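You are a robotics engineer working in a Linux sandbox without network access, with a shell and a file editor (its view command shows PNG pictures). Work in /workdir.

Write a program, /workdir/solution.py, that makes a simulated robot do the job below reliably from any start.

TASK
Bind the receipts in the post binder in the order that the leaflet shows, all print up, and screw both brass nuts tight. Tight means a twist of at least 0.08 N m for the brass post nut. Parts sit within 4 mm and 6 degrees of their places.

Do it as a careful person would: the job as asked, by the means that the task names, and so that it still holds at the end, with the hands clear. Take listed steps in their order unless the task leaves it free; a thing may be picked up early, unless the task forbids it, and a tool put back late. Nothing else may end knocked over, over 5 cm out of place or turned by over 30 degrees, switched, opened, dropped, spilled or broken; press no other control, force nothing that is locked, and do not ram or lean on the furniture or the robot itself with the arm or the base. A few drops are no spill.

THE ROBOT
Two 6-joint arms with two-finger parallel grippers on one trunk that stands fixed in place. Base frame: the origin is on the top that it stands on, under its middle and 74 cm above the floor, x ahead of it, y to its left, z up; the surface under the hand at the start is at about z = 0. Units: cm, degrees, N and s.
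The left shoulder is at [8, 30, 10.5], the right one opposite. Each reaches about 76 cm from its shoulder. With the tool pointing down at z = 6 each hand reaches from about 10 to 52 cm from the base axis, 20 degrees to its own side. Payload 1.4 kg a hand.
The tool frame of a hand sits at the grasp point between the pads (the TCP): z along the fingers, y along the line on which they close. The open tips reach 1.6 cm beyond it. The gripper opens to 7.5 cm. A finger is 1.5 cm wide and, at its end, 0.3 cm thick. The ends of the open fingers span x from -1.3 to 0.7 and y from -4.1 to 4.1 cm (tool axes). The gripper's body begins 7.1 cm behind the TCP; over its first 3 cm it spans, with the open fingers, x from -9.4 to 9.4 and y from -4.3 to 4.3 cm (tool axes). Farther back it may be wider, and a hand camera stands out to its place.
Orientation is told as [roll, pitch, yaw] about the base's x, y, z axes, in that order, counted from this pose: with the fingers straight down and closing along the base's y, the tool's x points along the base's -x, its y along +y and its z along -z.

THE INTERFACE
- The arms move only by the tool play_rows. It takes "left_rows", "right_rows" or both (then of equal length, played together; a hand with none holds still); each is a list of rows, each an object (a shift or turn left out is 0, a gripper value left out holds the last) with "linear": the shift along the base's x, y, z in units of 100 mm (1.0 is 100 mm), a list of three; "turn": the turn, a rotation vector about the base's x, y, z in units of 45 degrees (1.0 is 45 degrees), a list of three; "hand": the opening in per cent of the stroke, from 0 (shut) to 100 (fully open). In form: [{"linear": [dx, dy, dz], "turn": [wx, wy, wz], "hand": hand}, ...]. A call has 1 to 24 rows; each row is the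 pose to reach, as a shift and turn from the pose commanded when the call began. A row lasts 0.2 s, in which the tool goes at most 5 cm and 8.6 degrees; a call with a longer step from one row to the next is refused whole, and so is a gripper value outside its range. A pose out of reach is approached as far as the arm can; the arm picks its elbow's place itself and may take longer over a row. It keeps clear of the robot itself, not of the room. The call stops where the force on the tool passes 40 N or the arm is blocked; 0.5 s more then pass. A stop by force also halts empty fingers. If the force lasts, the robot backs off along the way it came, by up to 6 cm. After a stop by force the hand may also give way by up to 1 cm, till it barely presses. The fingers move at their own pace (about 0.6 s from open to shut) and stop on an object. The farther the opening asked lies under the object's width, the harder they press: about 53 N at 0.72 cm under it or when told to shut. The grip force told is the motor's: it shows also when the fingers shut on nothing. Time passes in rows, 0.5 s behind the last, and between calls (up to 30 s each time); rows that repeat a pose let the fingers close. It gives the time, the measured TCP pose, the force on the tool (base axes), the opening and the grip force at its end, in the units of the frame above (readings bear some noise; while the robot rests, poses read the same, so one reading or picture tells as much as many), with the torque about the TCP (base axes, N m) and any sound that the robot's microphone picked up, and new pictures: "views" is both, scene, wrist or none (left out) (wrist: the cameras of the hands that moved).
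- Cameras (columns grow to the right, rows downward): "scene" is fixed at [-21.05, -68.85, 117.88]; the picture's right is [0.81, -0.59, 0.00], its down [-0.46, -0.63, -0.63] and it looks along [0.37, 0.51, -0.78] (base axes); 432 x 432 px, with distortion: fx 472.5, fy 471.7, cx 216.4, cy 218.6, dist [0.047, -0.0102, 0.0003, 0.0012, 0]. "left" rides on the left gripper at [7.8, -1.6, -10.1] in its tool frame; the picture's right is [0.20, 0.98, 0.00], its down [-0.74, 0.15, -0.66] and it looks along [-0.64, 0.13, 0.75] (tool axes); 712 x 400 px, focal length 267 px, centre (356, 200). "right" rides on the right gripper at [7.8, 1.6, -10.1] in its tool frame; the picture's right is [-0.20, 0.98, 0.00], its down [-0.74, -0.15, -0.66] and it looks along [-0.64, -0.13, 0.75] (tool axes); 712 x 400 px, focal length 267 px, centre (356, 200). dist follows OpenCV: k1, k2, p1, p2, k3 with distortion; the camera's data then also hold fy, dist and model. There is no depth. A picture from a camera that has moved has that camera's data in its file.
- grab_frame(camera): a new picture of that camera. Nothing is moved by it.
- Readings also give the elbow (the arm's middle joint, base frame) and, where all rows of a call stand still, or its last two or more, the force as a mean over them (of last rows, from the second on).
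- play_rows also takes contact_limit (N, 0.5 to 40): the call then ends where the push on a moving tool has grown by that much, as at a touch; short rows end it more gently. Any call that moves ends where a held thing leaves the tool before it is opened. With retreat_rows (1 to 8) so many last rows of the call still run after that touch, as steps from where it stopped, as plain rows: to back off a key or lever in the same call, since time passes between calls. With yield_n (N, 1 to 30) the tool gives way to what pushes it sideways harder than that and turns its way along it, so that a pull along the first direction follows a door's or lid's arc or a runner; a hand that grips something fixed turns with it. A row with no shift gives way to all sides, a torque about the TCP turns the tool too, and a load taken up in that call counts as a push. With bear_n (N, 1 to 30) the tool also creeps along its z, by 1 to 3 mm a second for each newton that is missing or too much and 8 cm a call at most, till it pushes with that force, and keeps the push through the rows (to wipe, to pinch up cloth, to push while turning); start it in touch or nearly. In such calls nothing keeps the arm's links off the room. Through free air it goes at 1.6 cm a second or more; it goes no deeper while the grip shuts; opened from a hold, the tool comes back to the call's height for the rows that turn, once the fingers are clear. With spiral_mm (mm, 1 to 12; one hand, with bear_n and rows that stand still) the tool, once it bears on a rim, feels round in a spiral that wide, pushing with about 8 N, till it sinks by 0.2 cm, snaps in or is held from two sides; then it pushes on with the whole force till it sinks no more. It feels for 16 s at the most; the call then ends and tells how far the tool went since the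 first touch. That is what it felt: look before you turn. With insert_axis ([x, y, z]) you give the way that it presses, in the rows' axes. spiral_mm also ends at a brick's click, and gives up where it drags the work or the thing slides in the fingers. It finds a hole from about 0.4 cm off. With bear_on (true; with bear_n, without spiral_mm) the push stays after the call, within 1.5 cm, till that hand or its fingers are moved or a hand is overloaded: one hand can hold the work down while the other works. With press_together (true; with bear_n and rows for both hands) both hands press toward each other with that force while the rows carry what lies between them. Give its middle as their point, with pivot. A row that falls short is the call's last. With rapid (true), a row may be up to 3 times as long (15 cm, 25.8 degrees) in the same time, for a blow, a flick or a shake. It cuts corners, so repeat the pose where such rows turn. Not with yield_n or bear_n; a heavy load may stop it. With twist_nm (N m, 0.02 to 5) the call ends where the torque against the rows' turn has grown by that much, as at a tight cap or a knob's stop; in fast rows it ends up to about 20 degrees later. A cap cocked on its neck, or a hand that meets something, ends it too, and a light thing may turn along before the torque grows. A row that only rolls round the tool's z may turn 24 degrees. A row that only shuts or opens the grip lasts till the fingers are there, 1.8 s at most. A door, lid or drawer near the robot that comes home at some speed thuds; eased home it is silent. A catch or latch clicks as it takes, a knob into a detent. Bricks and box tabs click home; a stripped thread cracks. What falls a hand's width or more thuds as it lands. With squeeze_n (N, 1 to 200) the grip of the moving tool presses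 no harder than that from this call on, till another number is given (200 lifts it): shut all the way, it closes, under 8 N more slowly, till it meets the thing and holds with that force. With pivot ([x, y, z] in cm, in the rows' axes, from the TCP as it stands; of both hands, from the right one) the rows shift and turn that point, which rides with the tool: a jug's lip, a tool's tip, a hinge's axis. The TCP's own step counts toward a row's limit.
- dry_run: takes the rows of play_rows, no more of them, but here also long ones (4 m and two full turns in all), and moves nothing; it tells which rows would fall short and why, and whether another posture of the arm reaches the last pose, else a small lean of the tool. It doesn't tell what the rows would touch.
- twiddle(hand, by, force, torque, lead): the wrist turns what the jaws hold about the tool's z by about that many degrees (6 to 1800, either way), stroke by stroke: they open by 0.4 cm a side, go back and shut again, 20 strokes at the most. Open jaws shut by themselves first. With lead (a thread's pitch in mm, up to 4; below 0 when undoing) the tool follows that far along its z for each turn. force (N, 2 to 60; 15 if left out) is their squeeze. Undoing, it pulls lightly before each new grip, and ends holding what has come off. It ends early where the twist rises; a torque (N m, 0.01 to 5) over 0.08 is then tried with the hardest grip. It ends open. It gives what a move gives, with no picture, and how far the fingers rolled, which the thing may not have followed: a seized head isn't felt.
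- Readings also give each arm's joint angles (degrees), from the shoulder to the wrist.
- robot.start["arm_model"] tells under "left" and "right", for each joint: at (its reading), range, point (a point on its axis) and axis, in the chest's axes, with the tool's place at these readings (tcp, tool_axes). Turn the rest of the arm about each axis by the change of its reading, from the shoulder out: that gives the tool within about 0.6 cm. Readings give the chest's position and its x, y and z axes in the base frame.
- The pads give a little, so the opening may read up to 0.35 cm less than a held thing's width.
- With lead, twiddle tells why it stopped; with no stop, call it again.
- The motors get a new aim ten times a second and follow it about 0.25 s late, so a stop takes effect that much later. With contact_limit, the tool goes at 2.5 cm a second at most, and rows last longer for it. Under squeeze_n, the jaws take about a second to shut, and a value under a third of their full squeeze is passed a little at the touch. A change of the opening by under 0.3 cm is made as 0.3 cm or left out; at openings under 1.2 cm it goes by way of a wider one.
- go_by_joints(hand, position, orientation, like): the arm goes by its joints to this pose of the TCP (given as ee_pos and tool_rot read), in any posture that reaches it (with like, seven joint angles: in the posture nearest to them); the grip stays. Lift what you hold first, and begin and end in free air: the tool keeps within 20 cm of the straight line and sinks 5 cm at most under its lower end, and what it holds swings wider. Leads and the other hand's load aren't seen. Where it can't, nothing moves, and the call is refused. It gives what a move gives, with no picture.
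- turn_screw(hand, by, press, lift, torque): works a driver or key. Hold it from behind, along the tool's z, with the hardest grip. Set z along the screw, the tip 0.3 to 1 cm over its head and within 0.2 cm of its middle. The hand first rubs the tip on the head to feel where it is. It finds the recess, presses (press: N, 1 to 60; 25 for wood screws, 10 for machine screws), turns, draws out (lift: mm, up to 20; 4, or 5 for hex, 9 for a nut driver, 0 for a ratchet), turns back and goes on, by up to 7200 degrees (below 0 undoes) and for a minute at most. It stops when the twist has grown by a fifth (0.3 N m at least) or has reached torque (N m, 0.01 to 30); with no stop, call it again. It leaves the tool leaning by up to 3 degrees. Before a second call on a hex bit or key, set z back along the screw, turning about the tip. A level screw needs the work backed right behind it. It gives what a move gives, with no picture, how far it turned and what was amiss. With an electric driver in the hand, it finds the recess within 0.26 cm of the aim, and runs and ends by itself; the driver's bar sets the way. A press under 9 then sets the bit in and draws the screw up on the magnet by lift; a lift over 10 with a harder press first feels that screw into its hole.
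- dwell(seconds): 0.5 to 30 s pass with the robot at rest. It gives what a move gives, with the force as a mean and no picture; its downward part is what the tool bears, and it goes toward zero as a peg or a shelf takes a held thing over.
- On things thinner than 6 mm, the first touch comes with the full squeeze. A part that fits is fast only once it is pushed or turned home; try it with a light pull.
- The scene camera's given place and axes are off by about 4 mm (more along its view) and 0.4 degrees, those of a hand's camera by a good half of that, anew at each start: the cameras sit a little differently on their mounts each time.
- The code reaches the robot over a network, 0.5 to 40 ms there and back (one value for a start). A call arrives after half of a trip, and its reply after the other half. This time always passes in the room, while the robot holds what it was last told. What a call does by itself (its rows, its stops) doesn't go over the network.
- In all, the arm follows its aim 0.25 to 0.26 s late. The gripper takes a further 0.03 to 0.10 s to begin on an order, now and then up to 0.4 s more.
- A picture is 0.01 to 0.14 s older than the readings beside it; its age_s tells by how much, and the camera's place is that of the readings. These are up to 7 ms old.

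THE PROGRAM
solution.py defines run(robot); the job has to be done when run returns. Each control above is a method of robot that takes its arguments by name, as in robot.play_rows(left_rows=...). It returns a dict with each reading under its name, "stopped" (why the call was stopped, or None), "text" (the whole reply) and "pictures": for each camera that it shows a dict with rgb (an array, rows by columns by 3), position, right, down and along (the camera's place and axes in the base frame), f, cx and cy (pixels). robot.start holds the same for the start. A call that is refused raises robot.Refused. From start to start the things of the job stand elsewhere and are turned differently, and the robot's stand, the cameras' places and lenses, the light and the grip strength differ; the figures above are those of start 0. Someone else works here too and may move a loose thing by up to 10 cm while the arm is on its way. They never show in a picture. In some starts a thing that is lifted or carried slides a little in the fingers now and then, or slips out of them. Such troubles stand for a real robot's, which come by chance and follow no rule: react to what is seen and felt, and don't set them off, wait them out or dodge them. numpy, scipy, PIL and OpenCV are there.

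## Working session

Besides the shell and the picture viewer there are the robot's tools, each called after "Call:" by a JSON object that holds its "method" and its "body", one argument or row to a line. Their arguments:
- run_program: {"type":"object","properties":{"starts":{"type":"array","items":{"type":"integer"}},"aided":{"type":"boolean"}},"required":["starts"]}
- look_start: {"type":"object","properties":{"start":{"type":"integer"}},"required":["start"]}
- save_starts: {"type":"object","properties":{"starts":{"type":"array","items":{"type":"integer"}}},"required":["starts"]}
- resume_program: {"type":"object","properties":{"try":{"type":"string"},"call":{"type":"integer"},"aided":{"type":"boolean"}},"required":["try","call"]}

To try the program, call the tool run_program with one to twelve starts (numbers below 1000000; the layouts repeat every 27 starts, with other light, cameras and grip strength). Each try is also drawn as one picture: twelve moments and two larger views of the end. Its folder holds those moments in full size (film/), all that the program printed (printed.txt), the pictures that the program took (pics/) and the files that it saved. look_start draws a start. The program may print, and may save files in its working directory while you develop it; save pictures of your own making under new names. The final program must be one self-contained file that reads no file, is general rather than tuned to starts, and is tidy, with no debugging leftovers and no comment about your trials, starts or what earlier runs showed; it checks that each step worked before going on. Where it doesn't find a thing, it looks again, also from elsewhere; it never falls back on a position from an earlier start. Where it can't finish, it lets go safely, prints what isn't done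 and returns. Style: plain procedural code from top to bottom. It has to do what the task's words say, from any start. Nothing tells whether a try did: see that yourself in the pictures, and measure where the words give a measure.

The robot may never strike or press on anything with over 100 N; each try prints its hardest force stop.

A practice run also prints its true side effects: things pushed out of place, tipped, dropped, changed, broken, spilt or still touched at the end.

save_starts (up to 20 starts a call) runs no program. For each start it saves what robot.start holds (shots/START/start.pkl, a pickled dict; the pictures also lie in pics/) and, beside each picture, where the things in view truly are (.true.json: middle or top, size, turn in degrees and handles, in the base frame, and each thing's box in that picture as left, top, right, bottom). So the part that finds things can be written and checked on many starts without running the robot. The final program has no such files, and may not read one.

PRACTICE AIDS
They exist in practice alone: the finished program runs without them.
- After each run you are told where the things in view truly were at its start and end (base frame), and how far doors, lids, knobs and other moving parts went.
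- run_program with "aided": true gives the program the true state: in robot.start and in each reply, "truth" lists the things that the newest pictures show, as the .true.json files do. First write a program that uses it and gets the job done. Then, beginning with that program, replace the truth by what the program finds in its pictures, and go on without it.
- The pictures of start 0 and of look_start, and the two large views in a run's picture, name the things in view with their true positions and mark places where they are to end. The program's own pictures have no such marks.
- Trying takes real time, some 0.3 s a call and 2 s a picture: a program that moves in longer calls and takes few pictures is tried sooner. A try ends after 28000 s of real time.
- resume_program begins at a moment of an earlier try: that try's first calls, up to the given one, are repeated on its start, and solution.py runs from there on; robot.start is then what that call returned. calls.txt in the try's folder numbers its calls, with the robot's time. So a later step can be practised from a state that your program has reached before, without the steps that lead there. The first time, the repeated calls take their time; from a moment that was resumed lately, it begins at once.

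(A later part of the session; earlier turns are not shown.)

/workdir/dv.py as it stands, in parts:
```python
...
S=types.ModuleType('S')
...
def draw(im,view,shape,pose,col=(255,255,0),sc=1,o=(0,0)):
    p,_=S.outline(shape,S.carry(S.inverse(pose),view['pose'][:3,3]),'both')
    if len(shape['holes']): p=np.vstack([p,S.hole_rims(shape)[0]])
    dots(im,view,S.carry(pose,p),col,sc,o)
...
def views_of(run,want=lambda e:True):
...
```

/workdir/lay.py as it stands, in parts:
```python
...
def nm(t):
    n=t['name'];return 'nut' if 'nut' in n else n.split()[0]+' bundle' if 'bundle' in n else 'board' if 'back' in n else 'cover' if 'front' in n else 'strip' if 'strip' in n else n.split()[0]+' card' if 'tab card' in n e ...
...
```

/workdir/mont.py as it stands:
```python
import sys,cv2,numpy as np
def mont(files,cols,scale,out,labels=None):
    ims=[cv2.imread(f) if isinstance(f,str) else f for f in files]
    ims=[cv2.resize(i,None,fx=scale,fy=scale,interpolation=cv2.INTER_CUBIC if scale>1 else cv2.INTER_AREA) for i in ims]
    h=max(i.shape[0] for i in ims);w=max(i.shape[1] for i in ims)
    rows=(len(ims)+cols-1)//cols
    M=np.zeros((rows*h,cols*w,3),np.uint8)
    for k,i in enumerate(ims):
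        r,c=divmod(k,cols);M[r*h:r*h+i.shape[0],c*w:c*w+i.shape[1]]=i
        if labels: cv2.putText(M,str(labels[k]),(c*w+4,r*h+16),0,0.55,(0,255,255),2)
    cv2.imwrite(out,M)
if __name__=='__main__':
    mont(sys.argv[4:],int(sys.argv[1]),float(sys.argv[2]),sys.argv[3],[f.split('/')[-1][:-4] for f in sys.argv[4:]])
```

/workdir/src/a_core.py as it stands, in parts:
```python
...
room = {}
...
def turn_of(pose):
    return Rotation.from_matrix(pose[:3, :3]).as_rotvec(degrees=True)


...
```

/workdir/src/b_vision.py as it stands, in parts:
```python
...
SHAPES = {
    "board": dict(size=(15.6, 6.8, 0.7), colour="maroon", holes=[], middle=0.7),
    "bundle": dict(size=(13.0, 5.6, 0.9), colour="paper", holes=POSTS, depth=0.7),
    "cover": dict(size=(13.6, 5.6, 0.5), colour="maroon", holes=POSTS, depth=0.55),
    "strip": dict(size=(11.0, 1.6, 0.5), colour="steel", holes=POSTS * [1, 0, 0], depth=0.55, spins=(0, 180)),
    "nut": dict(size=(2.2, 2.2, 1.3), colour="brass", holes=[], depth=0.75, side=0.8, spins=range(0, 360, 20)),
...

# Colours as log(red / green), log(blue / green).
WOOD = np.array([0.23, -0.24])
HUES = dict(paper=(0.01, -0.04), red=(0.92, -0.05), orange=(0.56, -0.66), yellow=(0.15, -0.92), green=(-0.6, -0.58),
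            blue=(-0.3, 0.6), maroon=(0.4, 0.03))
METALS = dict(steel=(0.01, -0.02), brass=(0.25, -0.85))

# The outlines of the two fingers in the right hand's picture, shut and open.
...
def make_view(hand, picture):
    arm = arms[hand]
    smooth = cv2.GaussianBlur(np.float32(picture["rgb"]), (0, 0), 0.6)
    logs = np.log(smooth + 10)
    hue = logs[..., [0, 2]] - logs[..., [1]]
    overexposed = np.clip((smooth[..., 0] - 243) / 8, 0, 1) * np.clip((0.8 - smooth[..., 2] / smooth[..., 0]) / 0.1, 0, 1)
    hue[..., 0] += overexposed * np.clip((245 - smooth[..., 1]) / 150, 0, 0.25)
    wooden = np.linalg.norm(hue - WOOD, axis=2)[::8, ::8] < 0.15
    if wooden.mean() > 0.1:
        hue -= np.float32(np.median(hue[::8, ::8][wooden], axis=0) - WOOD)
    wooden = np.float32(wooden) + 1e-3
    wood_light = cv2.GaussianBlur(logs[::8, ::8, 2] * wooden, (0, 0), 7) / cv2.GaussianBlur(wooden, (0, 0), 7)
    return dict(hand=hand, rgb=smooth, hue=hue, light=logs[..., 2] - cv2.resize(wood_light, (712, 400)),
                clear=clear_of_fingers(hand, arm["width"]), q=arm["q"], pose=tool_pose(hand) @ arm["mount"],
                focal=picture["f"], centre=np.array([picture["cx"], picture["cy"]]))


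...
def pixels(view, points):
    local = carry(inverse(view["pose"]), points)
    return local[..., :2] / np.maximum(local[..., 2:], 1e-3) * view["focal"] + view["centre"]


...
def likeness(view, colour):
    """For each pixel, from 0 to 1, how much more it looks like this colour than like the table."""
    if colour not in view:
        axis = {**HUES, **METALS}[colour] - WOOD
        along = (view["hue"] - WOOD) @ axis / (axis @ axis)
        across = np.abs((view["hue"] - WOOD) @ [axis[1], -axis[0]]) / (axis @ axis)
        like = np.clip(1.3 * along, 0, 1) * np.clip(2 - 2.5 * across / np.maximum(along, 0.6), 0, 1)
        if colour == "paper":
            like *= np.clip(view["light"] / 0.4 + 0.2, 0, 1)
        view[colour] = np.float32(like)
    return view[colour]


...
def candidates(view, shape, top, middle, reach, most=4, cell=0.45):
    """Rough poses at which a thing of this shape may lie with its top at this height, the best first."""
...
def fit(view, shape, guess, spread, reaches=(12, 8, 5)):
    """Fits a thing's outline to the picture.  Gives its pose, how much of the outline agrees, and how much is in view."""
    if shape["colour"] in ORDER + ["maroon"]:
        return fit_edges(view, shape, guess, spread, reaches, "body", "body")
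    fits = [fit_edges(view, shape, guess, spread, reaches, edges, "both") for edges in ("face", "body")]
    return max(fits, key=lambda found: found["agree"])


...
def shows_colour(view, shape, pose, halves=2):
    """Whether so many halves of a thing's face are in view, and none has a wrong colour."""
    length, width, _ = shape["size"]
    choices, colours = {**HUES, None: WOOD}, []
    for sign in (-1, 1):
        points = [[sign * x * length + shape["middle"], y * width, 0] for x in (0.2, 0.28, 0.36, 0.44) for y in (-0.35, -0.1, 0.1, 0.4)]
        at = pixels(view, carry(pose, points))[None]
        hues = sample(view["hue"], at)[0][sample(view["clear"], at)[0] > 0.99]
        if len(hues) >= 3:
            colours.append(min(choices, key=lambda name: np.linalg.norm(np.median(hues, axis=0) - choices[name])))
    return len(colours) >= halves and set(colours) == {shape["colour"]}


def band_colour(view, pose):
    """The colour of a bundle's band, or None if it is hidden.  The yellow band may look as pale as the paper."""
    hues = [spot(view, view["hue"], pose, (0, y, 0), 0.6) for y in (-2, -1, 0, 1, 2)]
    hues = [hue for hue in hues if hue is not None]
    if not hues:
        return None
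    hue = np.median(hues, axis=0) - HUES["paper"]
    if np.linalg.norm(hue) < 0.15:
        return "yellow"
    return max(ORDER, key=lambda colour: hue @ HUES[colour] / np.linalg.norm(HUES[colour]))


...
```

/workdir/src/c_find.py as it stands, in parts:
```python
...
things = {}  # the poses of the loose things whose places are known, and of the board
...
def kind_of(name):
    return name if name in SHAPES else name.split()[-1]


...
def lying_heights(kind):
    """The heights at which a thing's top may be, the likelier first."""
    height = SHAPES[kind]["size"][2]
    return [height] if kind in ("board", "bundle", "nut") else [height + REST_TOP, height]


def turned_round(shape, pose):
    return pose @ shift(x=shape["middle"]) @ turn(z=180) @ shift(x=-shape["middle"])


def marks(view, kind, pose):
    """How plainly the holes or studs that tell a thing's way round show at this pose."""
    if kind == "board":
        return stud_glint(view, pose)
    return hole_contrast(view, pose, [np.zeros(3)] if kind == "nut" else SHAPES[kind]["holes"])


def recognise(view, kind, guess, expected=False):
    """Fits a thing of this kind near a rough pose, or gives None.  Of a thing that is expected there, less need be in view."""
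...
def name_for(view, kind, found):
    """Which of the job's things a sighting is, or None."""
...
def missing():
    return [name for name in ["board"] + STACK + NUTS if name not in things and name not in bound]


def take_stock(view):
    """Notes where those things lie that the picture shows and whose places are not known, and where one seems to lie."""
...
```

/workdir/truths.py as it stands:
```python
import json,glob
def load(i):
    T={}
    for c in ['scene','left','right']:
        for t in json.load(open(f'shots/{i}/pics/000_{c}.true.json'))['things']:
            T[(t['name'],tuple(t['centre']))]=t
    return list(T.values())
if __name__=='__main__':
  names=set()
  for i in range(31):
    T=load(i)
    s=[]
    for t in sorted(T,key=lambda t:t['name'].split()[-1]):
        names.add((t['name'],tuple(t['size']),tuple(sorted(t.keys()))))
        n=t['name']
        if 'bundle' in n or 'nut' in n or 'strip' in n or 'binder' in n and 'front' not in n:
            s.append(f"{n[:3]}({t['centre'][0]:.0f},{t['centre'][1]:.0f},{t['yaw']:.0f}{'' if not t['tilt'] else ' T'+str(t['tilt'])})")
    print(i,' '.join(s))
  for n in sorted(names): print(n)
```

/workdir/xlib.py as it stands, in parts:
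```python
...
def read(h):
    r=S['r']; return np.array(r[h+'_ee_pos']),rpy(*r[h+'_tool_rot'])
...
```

```bash
cd /workdir; cat t24.py t25.py t18.py sum.py why.py | cut -c1-260; ls runs | tail -30 | tr '\n' ' '
```

```text
from lay import *
D=[]
def add(v,t,tag,useb):
    n=nm(t)
    if not n or t['foot_top_z'][0]>2: return
    sh=S.shape_of(n if n!='nut' else 'first nut');top=.7 if n=='board' else t['foot_top_z'][1]
    pose=S.lying(*t['centre'][:2],top,t['yaw']);L,W,H=t['size']
    if S.carry(S.inverse(v['pose']),pose[:3,3])[2]<6 or np.linalg.norm(pose[:3,3]-v['pose'][:3,3])>42: return
    d=np.zeros(2)
    if useb:
        b=t.get('box')
        if not b: return
        C=S.pixels(v,S.carry(S.lying(*t['centre'],t['yaw']),[(a*L/2,c*W/2,e*H/2) for a in(-1,1) for c in(-1,1) for e in(-1,1)]))
        for k,lim in((0,711),(1,399)):
            e=[b[k]-C[:,k].min()]*(b[k]>1)+[b[k+2]-C[:,k].max()]*(b[k+2]<lim-1)
            if not e: return
            d[k]=np.mean(e)
    elif n in('nut','strip'): return
    regs={sh['colour']+str(s):[(s*x,y,0) for x in(3,3.5,4,4.5,5) for y in(-1,-.5,0,.5,1)] for s in(-1,1)}
    if n=='cover': regs={'maroon1':[(x,y,0) for x in(-3,-2,-1,0,1,2,3) for y in(1.2,1.5,1.8)]}
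    if n=='nut': regs={'brass1':S.circle(np.zeros(3),.7,16)[0]}
    if n=='strip': regs={'steel1':[(x,0,0) for x in np.linspace(-3,3,13)]}
    if 'bundle' in n and useb: regs['band '+n.split()[0]+'1']=[(x,y,0) for x in(-.5,0,.5) for y in(-1,0,1)]
    for k,P in regs.items():
        at=(S.pixels(v,S.carry(pose,P))+d)[None]
        if S.sample(v['clear'],at).min()<1: continue
        rgb=S.sample(v['rgb'],at)[0]
        if np.median(np.abs(np.log(rgb+10)-np.log(np.median(rgb,0)+10)))>.12: continue
        D.append((k.rstrip('-1'),tag,np.median(rgb,0),v['wood']))
def wood(v):
    logs=np.log(v['rgb']+10);hue=(logs[...,[0,2]]-logs[...,[1]])[::8,::8];w=np.linalg.norm(hue-S.WOOD,axis=2)<.15
    v['wood']=np.median(v['rgb'][::8,::8][w],0) if w.sum()>50 else np.full(3,np.nan)
    P=v['rgb'][::8,::8][w]
    for k in np.random.default_rng(0).integers(0,len(P),4) if len(P)>50 else []: D.append(('wood','',P[k],v['wood']))
for d in glob.glob('shots/*'):
    st=pickle.load(open(d+'/start.pkl','rb'));S.start_arms(types.SimpleNamespace(start=st))
    for h in S.SIDE:
        v=S.make_view(h,st['pictures'][h]);wood(v)
        for t in json.load(open(f'{d}/pics/000_{h}.true.json'))['things']: add(v,t,d+h,True)
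for r in glob.glob('runs/01[678]*'):
    L=json.load(open(r+'/layout.json')) if os.path.exists(r+'/layout.json') else []
    for v in views_of(r[5:],lambda e:not e['bound'] and not e['holds'] and e['n']<60):
        wood(v)
        for t in L: add(v,t,r,False)
pickle.dump(D,open('colours.pkl','wb'));print(len(D))
from dv import *
D=pickle.load(open('colours.pkl','rb'))
im=np.full((900,1000,3),255,np.uint8)
def px(h): return (int(400+h[0]*350),int(350-h[1]*350))
C=dict(green=(0,160,0),orange=(0,110,255),blue=(255,80,0),red=(0,0,255),yellow=(0,200,210),maroon=(90,30,120),steel=(120,120,120),brass=(0,90,120),paper=(0,0,0),wood=(150,190,230))
for x in np.arange(-1,1.7,.2): cv2.line(im,px((x,-2)),px((x,2)),(225,225,225));cv2.putText(im,'%.1f'%x,px((x,.95)),0,.4,(0,0,0))
for y in np.arange(-1.6,1.1,.2): cv2.line(im,px((-2,y)),px((2,y)),(225,225,225));cv2.putText(im,'%.1f'%y,px((-1.1,y)),0,.4,(0,0,0))
def hue(c): l=np.log(c+10);return l[[0,2]]-l[1]
for k,tag,c,w in sorted(D,key=lambda d:d[0]!='wood'):
    if np.isnan(w[0]): continue
    h=hue(c)-hue(w)+S.WOOD;col=C[k.split()[-1]]
    if 'band' in k: cv2.drawMarker(im,px(h),col,cv2.MARKER_TILTED_CROSS,5)
    else: cv2.circle(im,px(h),3,col,1 if c.max()>248 else -1)
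cv2.imwrite('v/a.png',im)
W=np.array([hue(d[3]) for d in D]);print(np.nanpercentile(W,[1,50,99],axis=0))
from lay import *
# survey detection on logged pictures
for run in sys.argv[1:]:
    S.room.update({'moved':set(),'rests':{},'no nut':[],'failed':[],'hints':[],'lost at':{}});S.room.pop('middle',None);found={}
    for k,v in enumerate(views_of(run,lambda e:e['tag'] in('survey','look_at') and not e['bound'])):
        S.things.clear();S.things.update(found);S.room['hints']=[];S.take_stock(v);new=[n for n in S.things if n not in found];found=dict(S.things)
        print(v['log']['n'],[(n,S.things[n][:2,3].round().tolist()) for n in new],'hints',[(h[0],h[1][:2,3].round().tolist()) for h in S.room['hints']])
        if k>5: break
import sys,glob,re
for d in sorted(glob.glob(f'/workdir/runs/{sys.argv[1]}*')):
    L=open(d+'/notes.txt').read().split('\n');out=[];dips=0
    for l in L:
        if ' dip ' in l: dips+=1
        if '== plan' in l or ' end ' in l:
            if dips: out.append(f'd{dips}')
            dips=0
        n=re.match(r'\[(\d+)',l);n=n and n.group(1);t=l.split('] ',1)[-1]
        if 'TROUBLE' in l: out.append(f'\n  {n} {t[8:]};')
        elif '!!' in l and "None ['stops so far" not in l: out.append(f'\n  {n} {t.strip()[:130]};')
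        elif '== ' in l: w=t.split();out.append(w[1][0]+':'+w[2][:2]+(w[3][0] if w[3] in('card','bundle') else ''))
        elif t.startswith(('surveyed','end','board','draw')): out.append(t[:90] if not t.startswith('draw') else 'DRAW')
    print(d.split('/')[-1],' '.join(out)[:1100])
from dv import *
from lay import nm
# why.py RUN kind n n n : candidates and fit quality
run,kind=sys.argv[1:3];ns=[int(x) for x in sys.argv[3:]];ims=[]
for v in views_of(run,lambda e:e['n'] in ns):
    sh=S.SHAPES[kind];mid=v['pose'][:3,3]+22*v['pose'][:3,2];im=v['raw'][...,::-1].copy()
    for g in S.candidates(v,sh,S.lying_heights(kind)[0],mid,26,5):
        g=g[0] if isinstance(g,tuple) else g
        f=S.fit(v,sh,g,{"nut": [1, 1, 0.2, 1, 1, 0.1], "strip": [1, 1, 0.7, 1, 3, 5]}.get(kind,[1,1,1,4,4,5]));o=S.turned_round(sh,f['pose'])
        col=(S.shows_colour(v,sh,g),S.shows_colour(v,sh,f['pose'])) if sh['colour'] in S.HUES else ''
        print(v['log']['n'],g[:3,3],round(S.yaw_of(g)),'->',f['pose'][:3,3],S.turn_of(f['pose']),'ag %.2f seen %.2f marks %.2f %.2f'%(f['agree'],f['seen'],S.marks(v,kind,f['pose']),S.marks(v,kind,o)),col,S.spot(v,v['hue'],f['pose'],(0,-2,0),.3))
        draw(im,v,sh,f['pose'])
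    ims.append(im)
mont(ims,2,1,'v/a.png')
009_start0 010_start0 011_start0 012_start0 013_start0 014_start0 015_start0 016_start0 017_start0 017_start11 017_start2 017_start23 017_start24 017_start5 018_start27 018_start29 018_start30 018_start32 018_start38 018_start41 018_start44 018_start51 019_start38 020_start38 021_start44 022_start44 023_start44 024_start27 025_start0 026_start0 
```

View /workdir/start0/pics/000_scene.png

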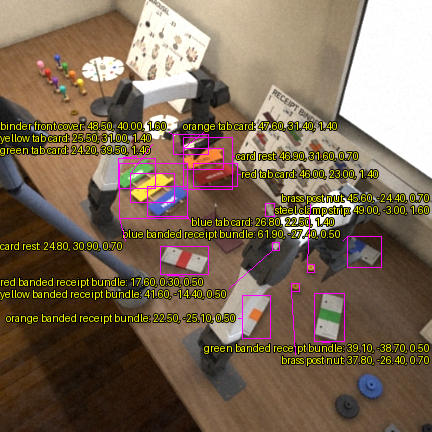

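```bash
cd /workdir; python3 t25.py; cat lay.py | head -30 | cut -c1-220
```

```text
[[ 0.12 -0.32]
 [ 0.22 -0.26]
 [ 0.29 -0.18]]
from dv import *
import truths
def nm(t):
    n=t['name'];return 'nut' if 'nut' in n else n.split()[0]+' bundle' if 'bundle' in n else 'board' if 'back' in n else 'cover' if 'front' in n else 'strip' if 'strip' in n else n.split()[0]+' card' if 'tab card' in n e
COL=dict(green=(0,160,0),orange=(0,140,255),blue=(255,80,0),red=(0,0,255),yellow=(0,210,230),cover=(90,30,120),board=(90,30,120),strip=(120,120,120),first=(0,120,160),second=(0,120,160))
def px(p): return np.int32(np.c_[(80-p[...,1])*2.6,(70-p[...,0])*2.6]*8)
def plot(label,extra=()):
    im=np.full((200,416,3),255,np.uint8)
    for y in(30,-30):
        for r in(7,18,48): cv2.circle(im,tuple(px(np.array([[6,y]]))[0]),int(r*2.6*8),(200,200,200),1,cv2.LINE_AA,3)
    m=S.room['middle'];cv2.line(im,*map(tuple,px(np.array([[54.5,m-21],[54.5,m+21]]))),(0,0,0),2,cv2.LINE_AA,3)
    for n,p in list(S.things.items())+list(extra):
        L,W,_=S.shape_of(n)['size'];P=S.carry(p,[(a*L/2,b*W/2,0) for a,b in((-1,-1),(1,-1),(1,1),(-1,1))]);c=COL[n.split()[0]]
        (cv2.fillPoly(im,[px(P)],c,cv2.LINE_AA,3) if 'bundle' not in n else cv2.polylines(im,[px(P)],True,c,2,cv2.LINE_AA,3))
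        if L>5: cv2.circle(im,tuple(px(S.carry(p,[(4.5,1.7,0)]))[0]),16,(0,0,0),-1,cv2.LINE_AA,3)
    cv2.putText(im,label,(3,14),0,.5,(0,0,0),1);return im
def load_layout(i):
    S.start_arms(types.SimpleNamespace(start=pickle.load(open('/workdir/shots/0/start.pkl','rb'))));S.things.clear();S.bound.clear()
    f=f'/workdir/layouts/{i%27}.json';T=json.load(open(f)) if os.path.exists(f) else truths.load(i)
    b=[t for t in T if nm(t)=='board'];yb=b[0]['centre'][1] if b else Y[i]
    S.room.update({'moved':set(),'rests':[],'no nut':[],'failed':[],'middle':yb+.7,'hints':[],'lost at':{}});S.things['board']=S.lying(32.5,yb+.7,.7,-90)
    k=0
    for t in T:
        n=nm(t)
        if n=='nut': n=S.NUTS[k%2];k+=1
        if n and n!='board': S.things[n]=S.lying(*t['centre'][:2],t['foot_top_z'][1],t['yaw'])@S.shift(x=-.7*('card' in n))
    S.room['rests']={n:p for n,p in S.things.items() if 'card' in n or n in('cover','strip')}
    return yb
Y={0:2.4,1:-2.6,2:-12.6,3:7.4,4:-12.6,5:27.4,6:17.4,7:17.4,8:-12.6,11:37.4,14:-22.6,17:37.4,21:-22.6,23:-22.6,25:12.4,9:2.4,12:-2.6,13:2.4,15:-7.6,16:-7.6,18:2.4,19:-2.6,20:-7.6,22:7.4,24:2.4,26:7.4,10:2.4}
Y.update({9:7.4,13:7.4,18:7.4,24:7.4,10:7.4,3:12.4,15:-2.6,16:-2.6,20:-2.6,22:7.4,26:7.4})
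```

View /workdir/v/a.png

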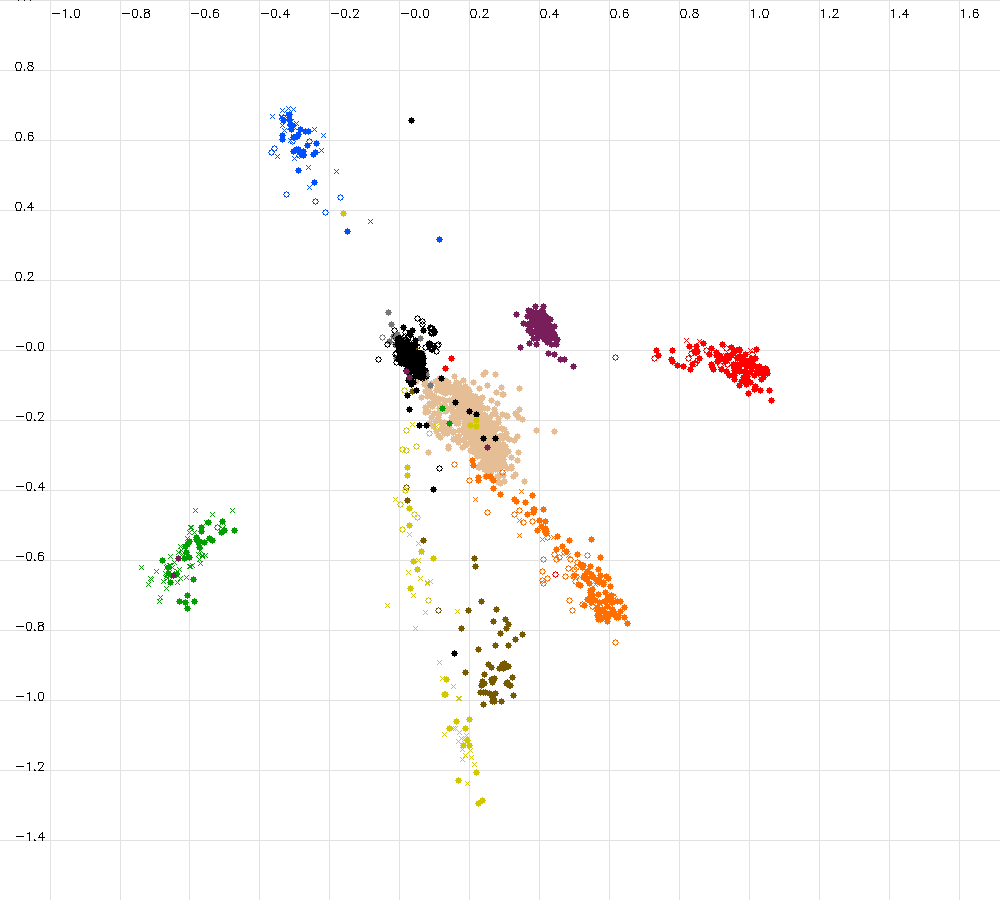

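```bash
cd /workdir; cat > t26.py <<'E'
from dv import *
D=pickle.load(open('colours.pkl','rb'))
def hue(c): l=np.log(c+10);return l[[0,2]]-l[1]
for name,lim in(('orange',-.5),('yellow',-.6)):
    k=0
    for n,tag,c,w in D:
        if n==name and not np.isnan(w[0]):
            h=hue(c)-hue(w)+S.WOOD
            if h[1]>lim and k<16: k+=1;print(n,tag[-14:],c.round(),w.round(),h,np.log((c+10)/(w+10)))
for name in 'wood orange yellow red green blue maroon paper brass steel'.split():
    R=np.array([np.log((c+10)/(w+10)) for n,t,c,w in D if n==name and not np.isnan(w[0])])
    print(name,len(R),np.percentile(R,[3,50,97],axis=0).T.round(2).tolist())
E
python3 t26.py
```

```text
orange shots/134left [237. 153.  87.] [116.  90.  64.] [ 0.41 -0.46] [0.67 0.49 0.27]
orange shots/5left [173. 121.  76.] [97. 74. 57.] [ 0.33 -0.43] [0.54 0.44 0.25]
orange ns/018_start29 [249. 176. 113.] [138. 104.  73.] [ 0.29 -0.35] [0.56 0.5  0.39]
orange ns/018_start29 [248. 169.  99.] [138. 104.  73.] [ 0.33 -0.43] [0.55 0.46 0.27]
orange ns/018_start29 [244. 175. 111.] [129. 106.  82.] [ 0.36 -0.44] [0.6  0.47 0.27]
orange ns/018_start29 [249. 176. 105.] [129. 106.  82.] [ 0.38 -0.49] [0.62 0.47 0.22]
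orange ns/018_start29 [254. 183. 107.] [183. 145. 108.] [ 0.33 -0.47] [ 0.31  0.22 -0.01]
orange ns/018_start29 [254. 178. 102.] [183. 145. 108.] [ 0.35 -0.49] [ 0.32  0.19 -0.06]
orange ns/018_start41 [171. 130.  84.] [138. 103.  77.] [ 0.22 -0.37] [0.21 0.21 0.08]
orange ns/018_start32 [242. 171. 103.] [126. 102.  78.] [ 0.37 -0.47] [0.61 0.48 0.25]
orange ns/018_start32 [231. 162.  97.] [154. 126.  91.] [ 0.38 -0.42] [0.39 0.24 0.06]
orange ns/018_start32 [229. 155.  86.] [154. 126.  91.] [ 0.41 -0.49] [ 0.38  0.2  -0.05]
orange ns/018_start32 [234. 164.  96.] [152. 125.  92.] [ 0.38 -0.46] [0.41 0.26 0.04]
orange ns/018_start32 [228. 157.  88.] [152. 125.  92.] [ 0.4  -0.49] [ 0.38  0.21 -0.03]
orange ns/018_start32 [238. 168. 101.] [127. 105.  79.] [ 0.38 -0.46] [0.59 0.44 0.22]
orange ns/018_start32 [239. 168.  99.] [147. 121.  89.] [ 0.38 -0.46] [0.46 0.31 0.09]
yellow shots/114left [ 95. 114. 173.] [127.  99.  75.] [-0.16  0.39] [-0.26  0.13  0.76]
yellow ns/018_start29 [233. 238. 150.] [129. 106.  82.] [ 0.03 -0.45] [0.56 0.76 0.55]
yellow ns/018_start29 [244. 248. 144.] [144. 115.  88.] [ 0.01 -0.51] [0.5  0.72 0.45]
yellow ns/018_start29 [253. 254. 165.] [144. 115.  88.] [ 0.02 -0.4 ] [0.53 0.75 0.59]
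yellow ns/018_start29 [254. 254. 151.] [189. 148. 108.] [ 0.   -0.44] [0.28 0.51 0.31]
yellow ns/018_start41 [254. 254. 216.] [189. 150. 111.] [ 0.01 -0.12] [0.28 0.5  0.63]
yellow ns/018_start41 [204. 164. 124.] [189. 150. 111.] [ 0.22 -0.22] [0.07 0.08 0.1 ]
yellow ns/018_start41 [253. 252. 179.] [177. 145. 106.] [ 0.05 -0.28] [0.34 0.52 0.49]
yellow ns/018_start41 [254. 254. 189.] [181. 155. 115.] [ 0.08 -0.24] [0.32 0.47 0.47]
yellow ns/018_start41 [248. 244. 139.] [151. 119.  89.] [ 0.03 -0.5 ] [0.47 0.68 0.41]
yellow ns/018_start32 [231. 219. 111.] [152. 125.  92.] [ 0.1 -0.6] [0.4  0.53 0.17]
yellow ns/018_start51 [208. 168. 131.] [212. 169. 127.] [ 0.22 -0.2 ] [-0.02 -0.01  0.03]
yellow ns/018_start51 [255. 255. 182.] [203. 160. 119.] [ 0.01 -0.28] [0.22 0.44 0.4 ]
yellow ns/018_start51 [191. 155. 118.] [203. 160. 119.] [ 0.2  -0.22] [-0.06 -0.03 -0.01]
yellow ns/018_start30 [241. 240. 171.] [167. 133. 107.] [ 0.02 -0.36] [0.35 0.56 0.44]
yellow ns/018_start30 [234. 234. 173.] [182. 145. 118.] [ 0.02 -0.33] [0.24 0.45 0.36]
wood 1644 [[-0.84, -0.01, 0.27], [-0.83, -0.01, 0.31], [-0.79, -0.01, 0.37]]
orange 148 [[0.22, 0.53, 0.71], [-0.13, 0.26, 0.49], [-0.59, -0.14, 0.28]]
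yellow 39 [[-0.05, 0.34, 0.69], [-0.01, 0.52, 0.76], [-1.02, 0.17, 0.62]]
red 139 [[0.04, 0.36, 0.58], [-0.69, -0.36, -0.02], [-0.52, -0.17, 0.17]]
green 36 [[-1.17, -0.36, -0.07], [-0.32, 0.43, 0.52], [-0.81, 0.12, 0.23]]
blue 40 [[-0.9, -0.49, -0.21], [-0.35, 0.02, 0.24], [0.54, 0.81, 1.09]]
maroon 158 [[-0.51, -0.17, 0.12], [-0.7, -0.34, 0.01], [-0.41, -0.03, 0.3]]
paper 480 [[0.07, 0.38, 0.6], [0.27, 0.58, 0.82], [0.43, 0.8, 1.05]]
brass 59 [[-0.26, 0.15, 0.67], [-0.36, 0.08, 0.78], [-0.9, -0.55, 0.73]]
steel 36 [[-0.1, 0.35, 0.68], [0.07, 0.59, 0.89], [0.34, 0.83, 1.13]]
```

```bash
cd /workdir; python3 - <<'E'
import re
s=open('src/b_vision.py').read()
s=s.replace('''# Colours as log(red / green), log(blue / green).
WOOD = np.array([0.23, -0.24])
HUES = dict(paper=(0.01, -0.04), red=(0.92, -0.05), orange=(0.56, -0.66), yellow=(0.15, -0.92), green=(-0.6, -0.58),
            blue=(-0.3, 0.6), maroon=(0.4, 0.03))
METALS = dict(steel=(0.01, -0.02), brass=(0.25, -0.85))
''','''# Colours as log(red / green), log(blue / green): the full shade first, then those that it takes on in glare.
WOOD = np.array([0.23, -0.24])
HUES = dict(paper=[(0.02, -0.03)], red=[(0.92, -0.05), (0.7, -0.03)], orange=[(0.56, -0.66), (0.34, -0.48)],
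            yellow=[(0.15, -0.92), (0.04, -0.52), (0.02, -0.3)], green=[(-0.6, -0.58)], blue=[(-0.3, 0.6), (-0.18, 0.38)],
            maroon=[(0.4, 0.04)])
METALS = dict(steel=[(0.01, -0.02)], brass=[(0.25, -0.85)])
''')
s=s.replace('''    overexposed = np.clip((smooth[..., 0] - 243) / 8, 0, 1) * np.clip((0.8 - smooth[..., 2] / smooth[..., 0]) / 0.1, 0, 1)
    hue[..., 0] += overexposed * np.clip((245 - smooth[..., 1]) / 150, 0, 0.25)
''','')
s=s.replace('''        axis = {**HUES, **METALS}[colour] - WOOD
        along = (view["hue"] - WOOD) @ axis / (axis @ axis)
        across = np.abs((view["hue"] - WOOD) @ [axis[1], -axis[0]]) / (axis @ axis)
        like = np.clip(1.3 * along, 0, 1) * np.clip(2 - 2.5 * across / np.maximum(along, 0.6), 0, 1)
        if colour == "paper":
            like *= np.clip(view["light"] / 0.4 + 0.2, 0, 1)
        view[colour] = np.float32(like)
''','''        tint, likes = view["hue"] - WOOD, []
        for axis in {**HUES, **METALS}[colour] - WOOD:
            along, across = tint @ axis / (axis @ axis), np.abs(tint @ [axis[1], -axis[0]]) / (axis @ axis)
            likes.append(np.clip(1.3 * along, 0, 1) * np.clip(2 - 2.5 * across / np.maximum(along, 0.6), 0, 1))
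        if colour == "paper":
            likes[0] *= np.clip(view["light"] / 0.4 + 0.2, 0, 1)
        glare = np.clip((view["light"] + tint @ [1, -1]) / 0.2 - 0.5, 0, 1)
        view[colour] = np.float32(np.maximum(likes[0], glare * np.max(likes, axis=0)))
''')
s=s.replace('''    choices, colours = {**HUES, None: WOOD}, []
''','''    choices, colours = {**HUES, None: [WOOD, 0.65 * WOOD]}, []
''')
s=s.replace('''np.linalg.norm(np.median(hues, axis=0) - choices[name])))''','''np.linalg.norm(np.median(hues, axis=0) - choices[name], axis=1).min()))''')
s=s.replace('''    hue = np.median(hues, axis=0) - HUES["paper"]
''','''    hue = np.median(hues, axis=0) - HUES["paper"][0]
''')
s=s.replace('''key=lambda colour: hue @ HUES[colour] / np.linalg.norm(HUES[colour]))''','''key=lambda colour: max(hue @ shade / np.linalg.norm(shade) for shade in HUES[colour]))''')
open('src/b_vision.py','w').write(s)
E
cat > t27.py <<'E'
from lay import *
# survey replay on logged pictures, against the layout
for run in sys.argv[1:]:
    S.room.update({'moved':set(),'rests':{},'no nut':[],'failed':[],'hints':[],'lost at':{}});S.room.pop('middle',None);found={};when={}
    d=glob.glob(f'runs/{run}*')[0];T=json.load(open(d+'/layout.json'));k=0
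    for k,v in enumerate(views_of(run,lambda e:e['tag'] in('survey','look_at') and not e['bound'] and not e['holds'])):
        S.things.clear();S.things.update(found);S.room['hints']=[];S.take_stock(v)
        for n in S.things: when.setdefault(n,k)
        found=dict(S.things)
        if not S.missing() or k>14: break
    bad=[(n,p[:2,3].round().tolist()) for n,p in found.items() if not any(nm(t)==S.kind_of(n) or nm(t)==n for t in T if np.linalg.norm(p[:2,3]-t['centre'][:2])<4.5)]
    print(run,'views',k+1,'board at',when.get('board'),'yellow card at',when.get('yellow card'),'missing',S.missing(),'BAD',bad,flush=True)
E
time python3 t27.py 018_start{27,29,30,32,38,41,44,51}; grep -h " studs" runs/018*/notes.txt | cut -d']' -f2- | awk 'NR%6==0' | head -24
```

```text
018_start27 views 7 board at 0 yellow card at 4 missing ['green bundle'] BAD []
018_start29 views 16 board at 2 yellow card at 8 missing ['orange bundle'] BAD []
018_start30 views 10 board at 6 yellow card at 8 missing [] BAD []
018_start32 views 15 board at 0 yellow card at 14 missing [] BAD []
018_start38 views 16 board at 0 yellow card at 3 missing ['red bundle'] BAD []
018_start41 views 16 board at 11 yellow card at 2 missing ['strip', 'second nut'] BAD []
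018_start44 views 16 board at 7 yellow card at 10 missing ['red bundle'] BAD []
018_start51 views 16 board at None yellow card at None missing ['board', 'green card', 'orange card', 'blue bundle', 'yellow card', 'second nut'] BAD [('yellow bundle', [34.0, -11.0])]
 studs  [-1.    1.75 -0.25 -0.5 ] [0.64 0.71] [ 0.11  0.01 -0.12 -0.01]
 studs  [-0.75  0.75 -0.75  1.25] [0.73 0.54] [-0.05  0.06  0.02 -0.08]
 studs  [-4.5  6.  -1.5 -6. ] [0.4 0.6] [ 0.35 -0.05 -0.22  0.31]
 studs  [-0.75  1.75 -1.   -1.25] [0.71 0.62] [ 0.15  0.02  0.18 -0.31]
 studs  [1.5  0.25 2.   1.  ] [0.61 0.66] [-0.07 -0.08 -0.02  0.08]
 studs  [-1.25  1.5   0.25  1.25] [0.66 0.63] [-0.07  0.04  0.06 -0.69]
 studs  [ 0.25 -1.75  0.75  0.25] [0.7 0.6] [-0.02 -0.01 -0.16  0.04]
 studs  [1.5  0.   0.25 0.25] [0.62 0.61] [-0.05  0.03  0.03 -0.27]
 studs  [ 0.   -0.5  -0.75 -0.5 ] [0.56 0.57] [-0.03 -0.03 -0.01 -0.35]
 studs  [-1.75  2.75  0.5   1.5 ] [0.52 0.54] [ 0.16  0.01 -0.01  0.7 ]
 studs  [-1.75 -0.75 -3.   -6.  ] [0.7  0.64] [ 0.37  0.02  0.12 -0.38]
 studs  [-2.   -4.25 -2.25 -2.  ] [0.62 0.69] [-0.17 -0.18  0.04 -0.15]
 studs  [-0.5  -1.   -0.75 -2.5 ] [0.67 0.64] [0.11 0.05 0.02 0.06]
 studs  [ 0.  -1.   1.5  0. ] [0.46 0.63] [-0.03  0.04  0.02  0.75]
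 studs  [-0.5 -0.5  0.5 -1. ] [0.65 0.66] [-0.02  0.   -0.06  0.35]
 studs  [ 0.25  0.25 -0.75 -0.75] [0.59 0.6 ] [ 0.   -0.01 -0.06 -0.52]
 studs  [ 1.   -4.    3.25  0.5 ] [0.22 0.28]
 studs  [-5.75  0.   -4.25  1.75] [0.51 0.6 ] [-0.1  -0.27  0.15 -0.19]
 studs  [-0.5  -3.25  0.   -1.75] [0.54 0.68] [-0.13 -0.05 -0.02  0.26]
 studs  [0.   0.75 0.25 5.  ] [0.66 0.53] [-0.25 -0.03 -0.14 -0.24]
 studs  [-0.5   4.75 -1.    0.25] [0.45 0.72] [ 0.24  0.04 -0.14 -0.69]
 studs  [ 0.5 -3.5  0.5 -3. ] [0.58 0.69] [-0.16  0.   -0.09  0.05]
 studs  [-0.25 -1.5   0.25 -1.75] [0.62 0.61] [-0.04 -0.   -0.09  0.12]
 studs  [ 0.    1.25 -0.25  1.5 ] [0.61 0.7 ] [-0.03  0.02  0.06  0.06]
real	2m12.396s
user	2m9.524s
sys	0m0.827s
```

```bash
cd /workdir; cat > t28.py <<'E'
from lay import *
# t28.py name RUN...: survey views in which the thing should show
name=sys.argv[1];ims=[]
for run in sys.argv[2:]:
    d=glob.glob(f'runs/{run}*')[0];T=json.load(open(d+'/layout.json'));t=[t for t in T if nm(t)==name][0];k=0
    kind=S.kind_of(name);sh=S.SHAPES[kind];print(run,t['centre'],t['yaw'])
    for v in views_of(run,lambda e:e['tag'] in('survey','look_at') and not e['bound'] and not e['holds']):
        u=S.pixels(v,np.array([t['centre']]))[0]
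        if not(60<u[0]<650 and 20<u[1]<330): continue
        im=v['raw'][...,::-1].copy();mid=v['pose'][:3,3]+22*v['pose'][:3,2];ok=False
        for g in S.candidates(v,sh,S.lying_heights(kind)[0],mid,26,5):
            if np.linalg.norm(g[:2,3]-t['centre'][:2])>5: continue
            f=S.fit(v,sh,g,{"nut": [1, 1, 0.2, 1, 1, 0.1], "strip": [1, 1, 0.7, 1, 3, 5]}.get(kind,[1,1,1,4,4,5]));o=S.turned_round(sh,f['pose']);r=S.recognise(v,kind,g);ok=r is not None
            print('  ',v['log']['n'],f['pose'][:3,3],S.turn_of(f['pose']),'ag %.2f seen %.2f marks %.2f %.2f'%(f['agree'],f['seen'],S.marks(v,kind,f['pose']),S.marks(v,kind,o)),ok,ok and S.name_for(v,kind,r) if kind=='bundle' else '')
            draw(im,v,sh,f['pose'])
        cv2.putText(im,f'{run} {v["log"]["n"]}',(5,20),0,.6,(255,255,255),2);ims.append(im);k+=1
        if k>=2 or ok and kind!='bundle': break
mont(ims,2,1,'v/a.png')
E
python3 t28.py board 018_start{30,41,44,51}
```

```text
018_start30 [32.5, 7.4, 4.1] -90.0
   7 [32.31  6.04  0.78] [ 4.98 -1.43 91.21] ag 0.84 seen 0.76 marks 0.08 0.05 False 
   13 [31.94  6.55  0.88] [ 0.19  1.11 88.59] ag 0.80 seen 1.00 marks 0.04 0.65 False 
018_start41 [32.5, -22.6, 4.1] -90.0
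   12 [ 34.24 -22.99   0.53] [ 3.11  4.2  89.91] ag 0.95 seen 0.96 marks 0.07 0.11 False 
   14 [ 33.84 -23.2    0.47] [ 5.44  5.47 90.21] ag 0.86 seen 1.00 marks 0.06 0.16 False 
018_start44 [32.5, 37.4, 4.1] -90.0
   7 [32.24 35.85  0.17] [ 2.43  0.14 91.13] ag 0.77 seen 0.97 marks 0.12 0.00 False 
   7 [32.05 42.03  0.4 ] [-0.88  0.56 89.72] ag 0.46 seen 0.97 marks 0.08 0.00 False 
   25 [31.67 36.13  0.17] [ 2.05  0.8  90.  ] ag 0.89 seen 0.98 marks 0.07 0.93 True 
018_start51 [32.5, 7.4, 4.1] -90.0
   10 [30.54  6.08  1.03] [ 4.68  5.26 90.87] ag 0.93 seen 0.71 marks 0.05 0.01 False 
   12 [30.82  6.2   1.07] [-0.55  1.19 90.84] ag 0.95 seen 0.96 marks 0.06 0.00 False 
```

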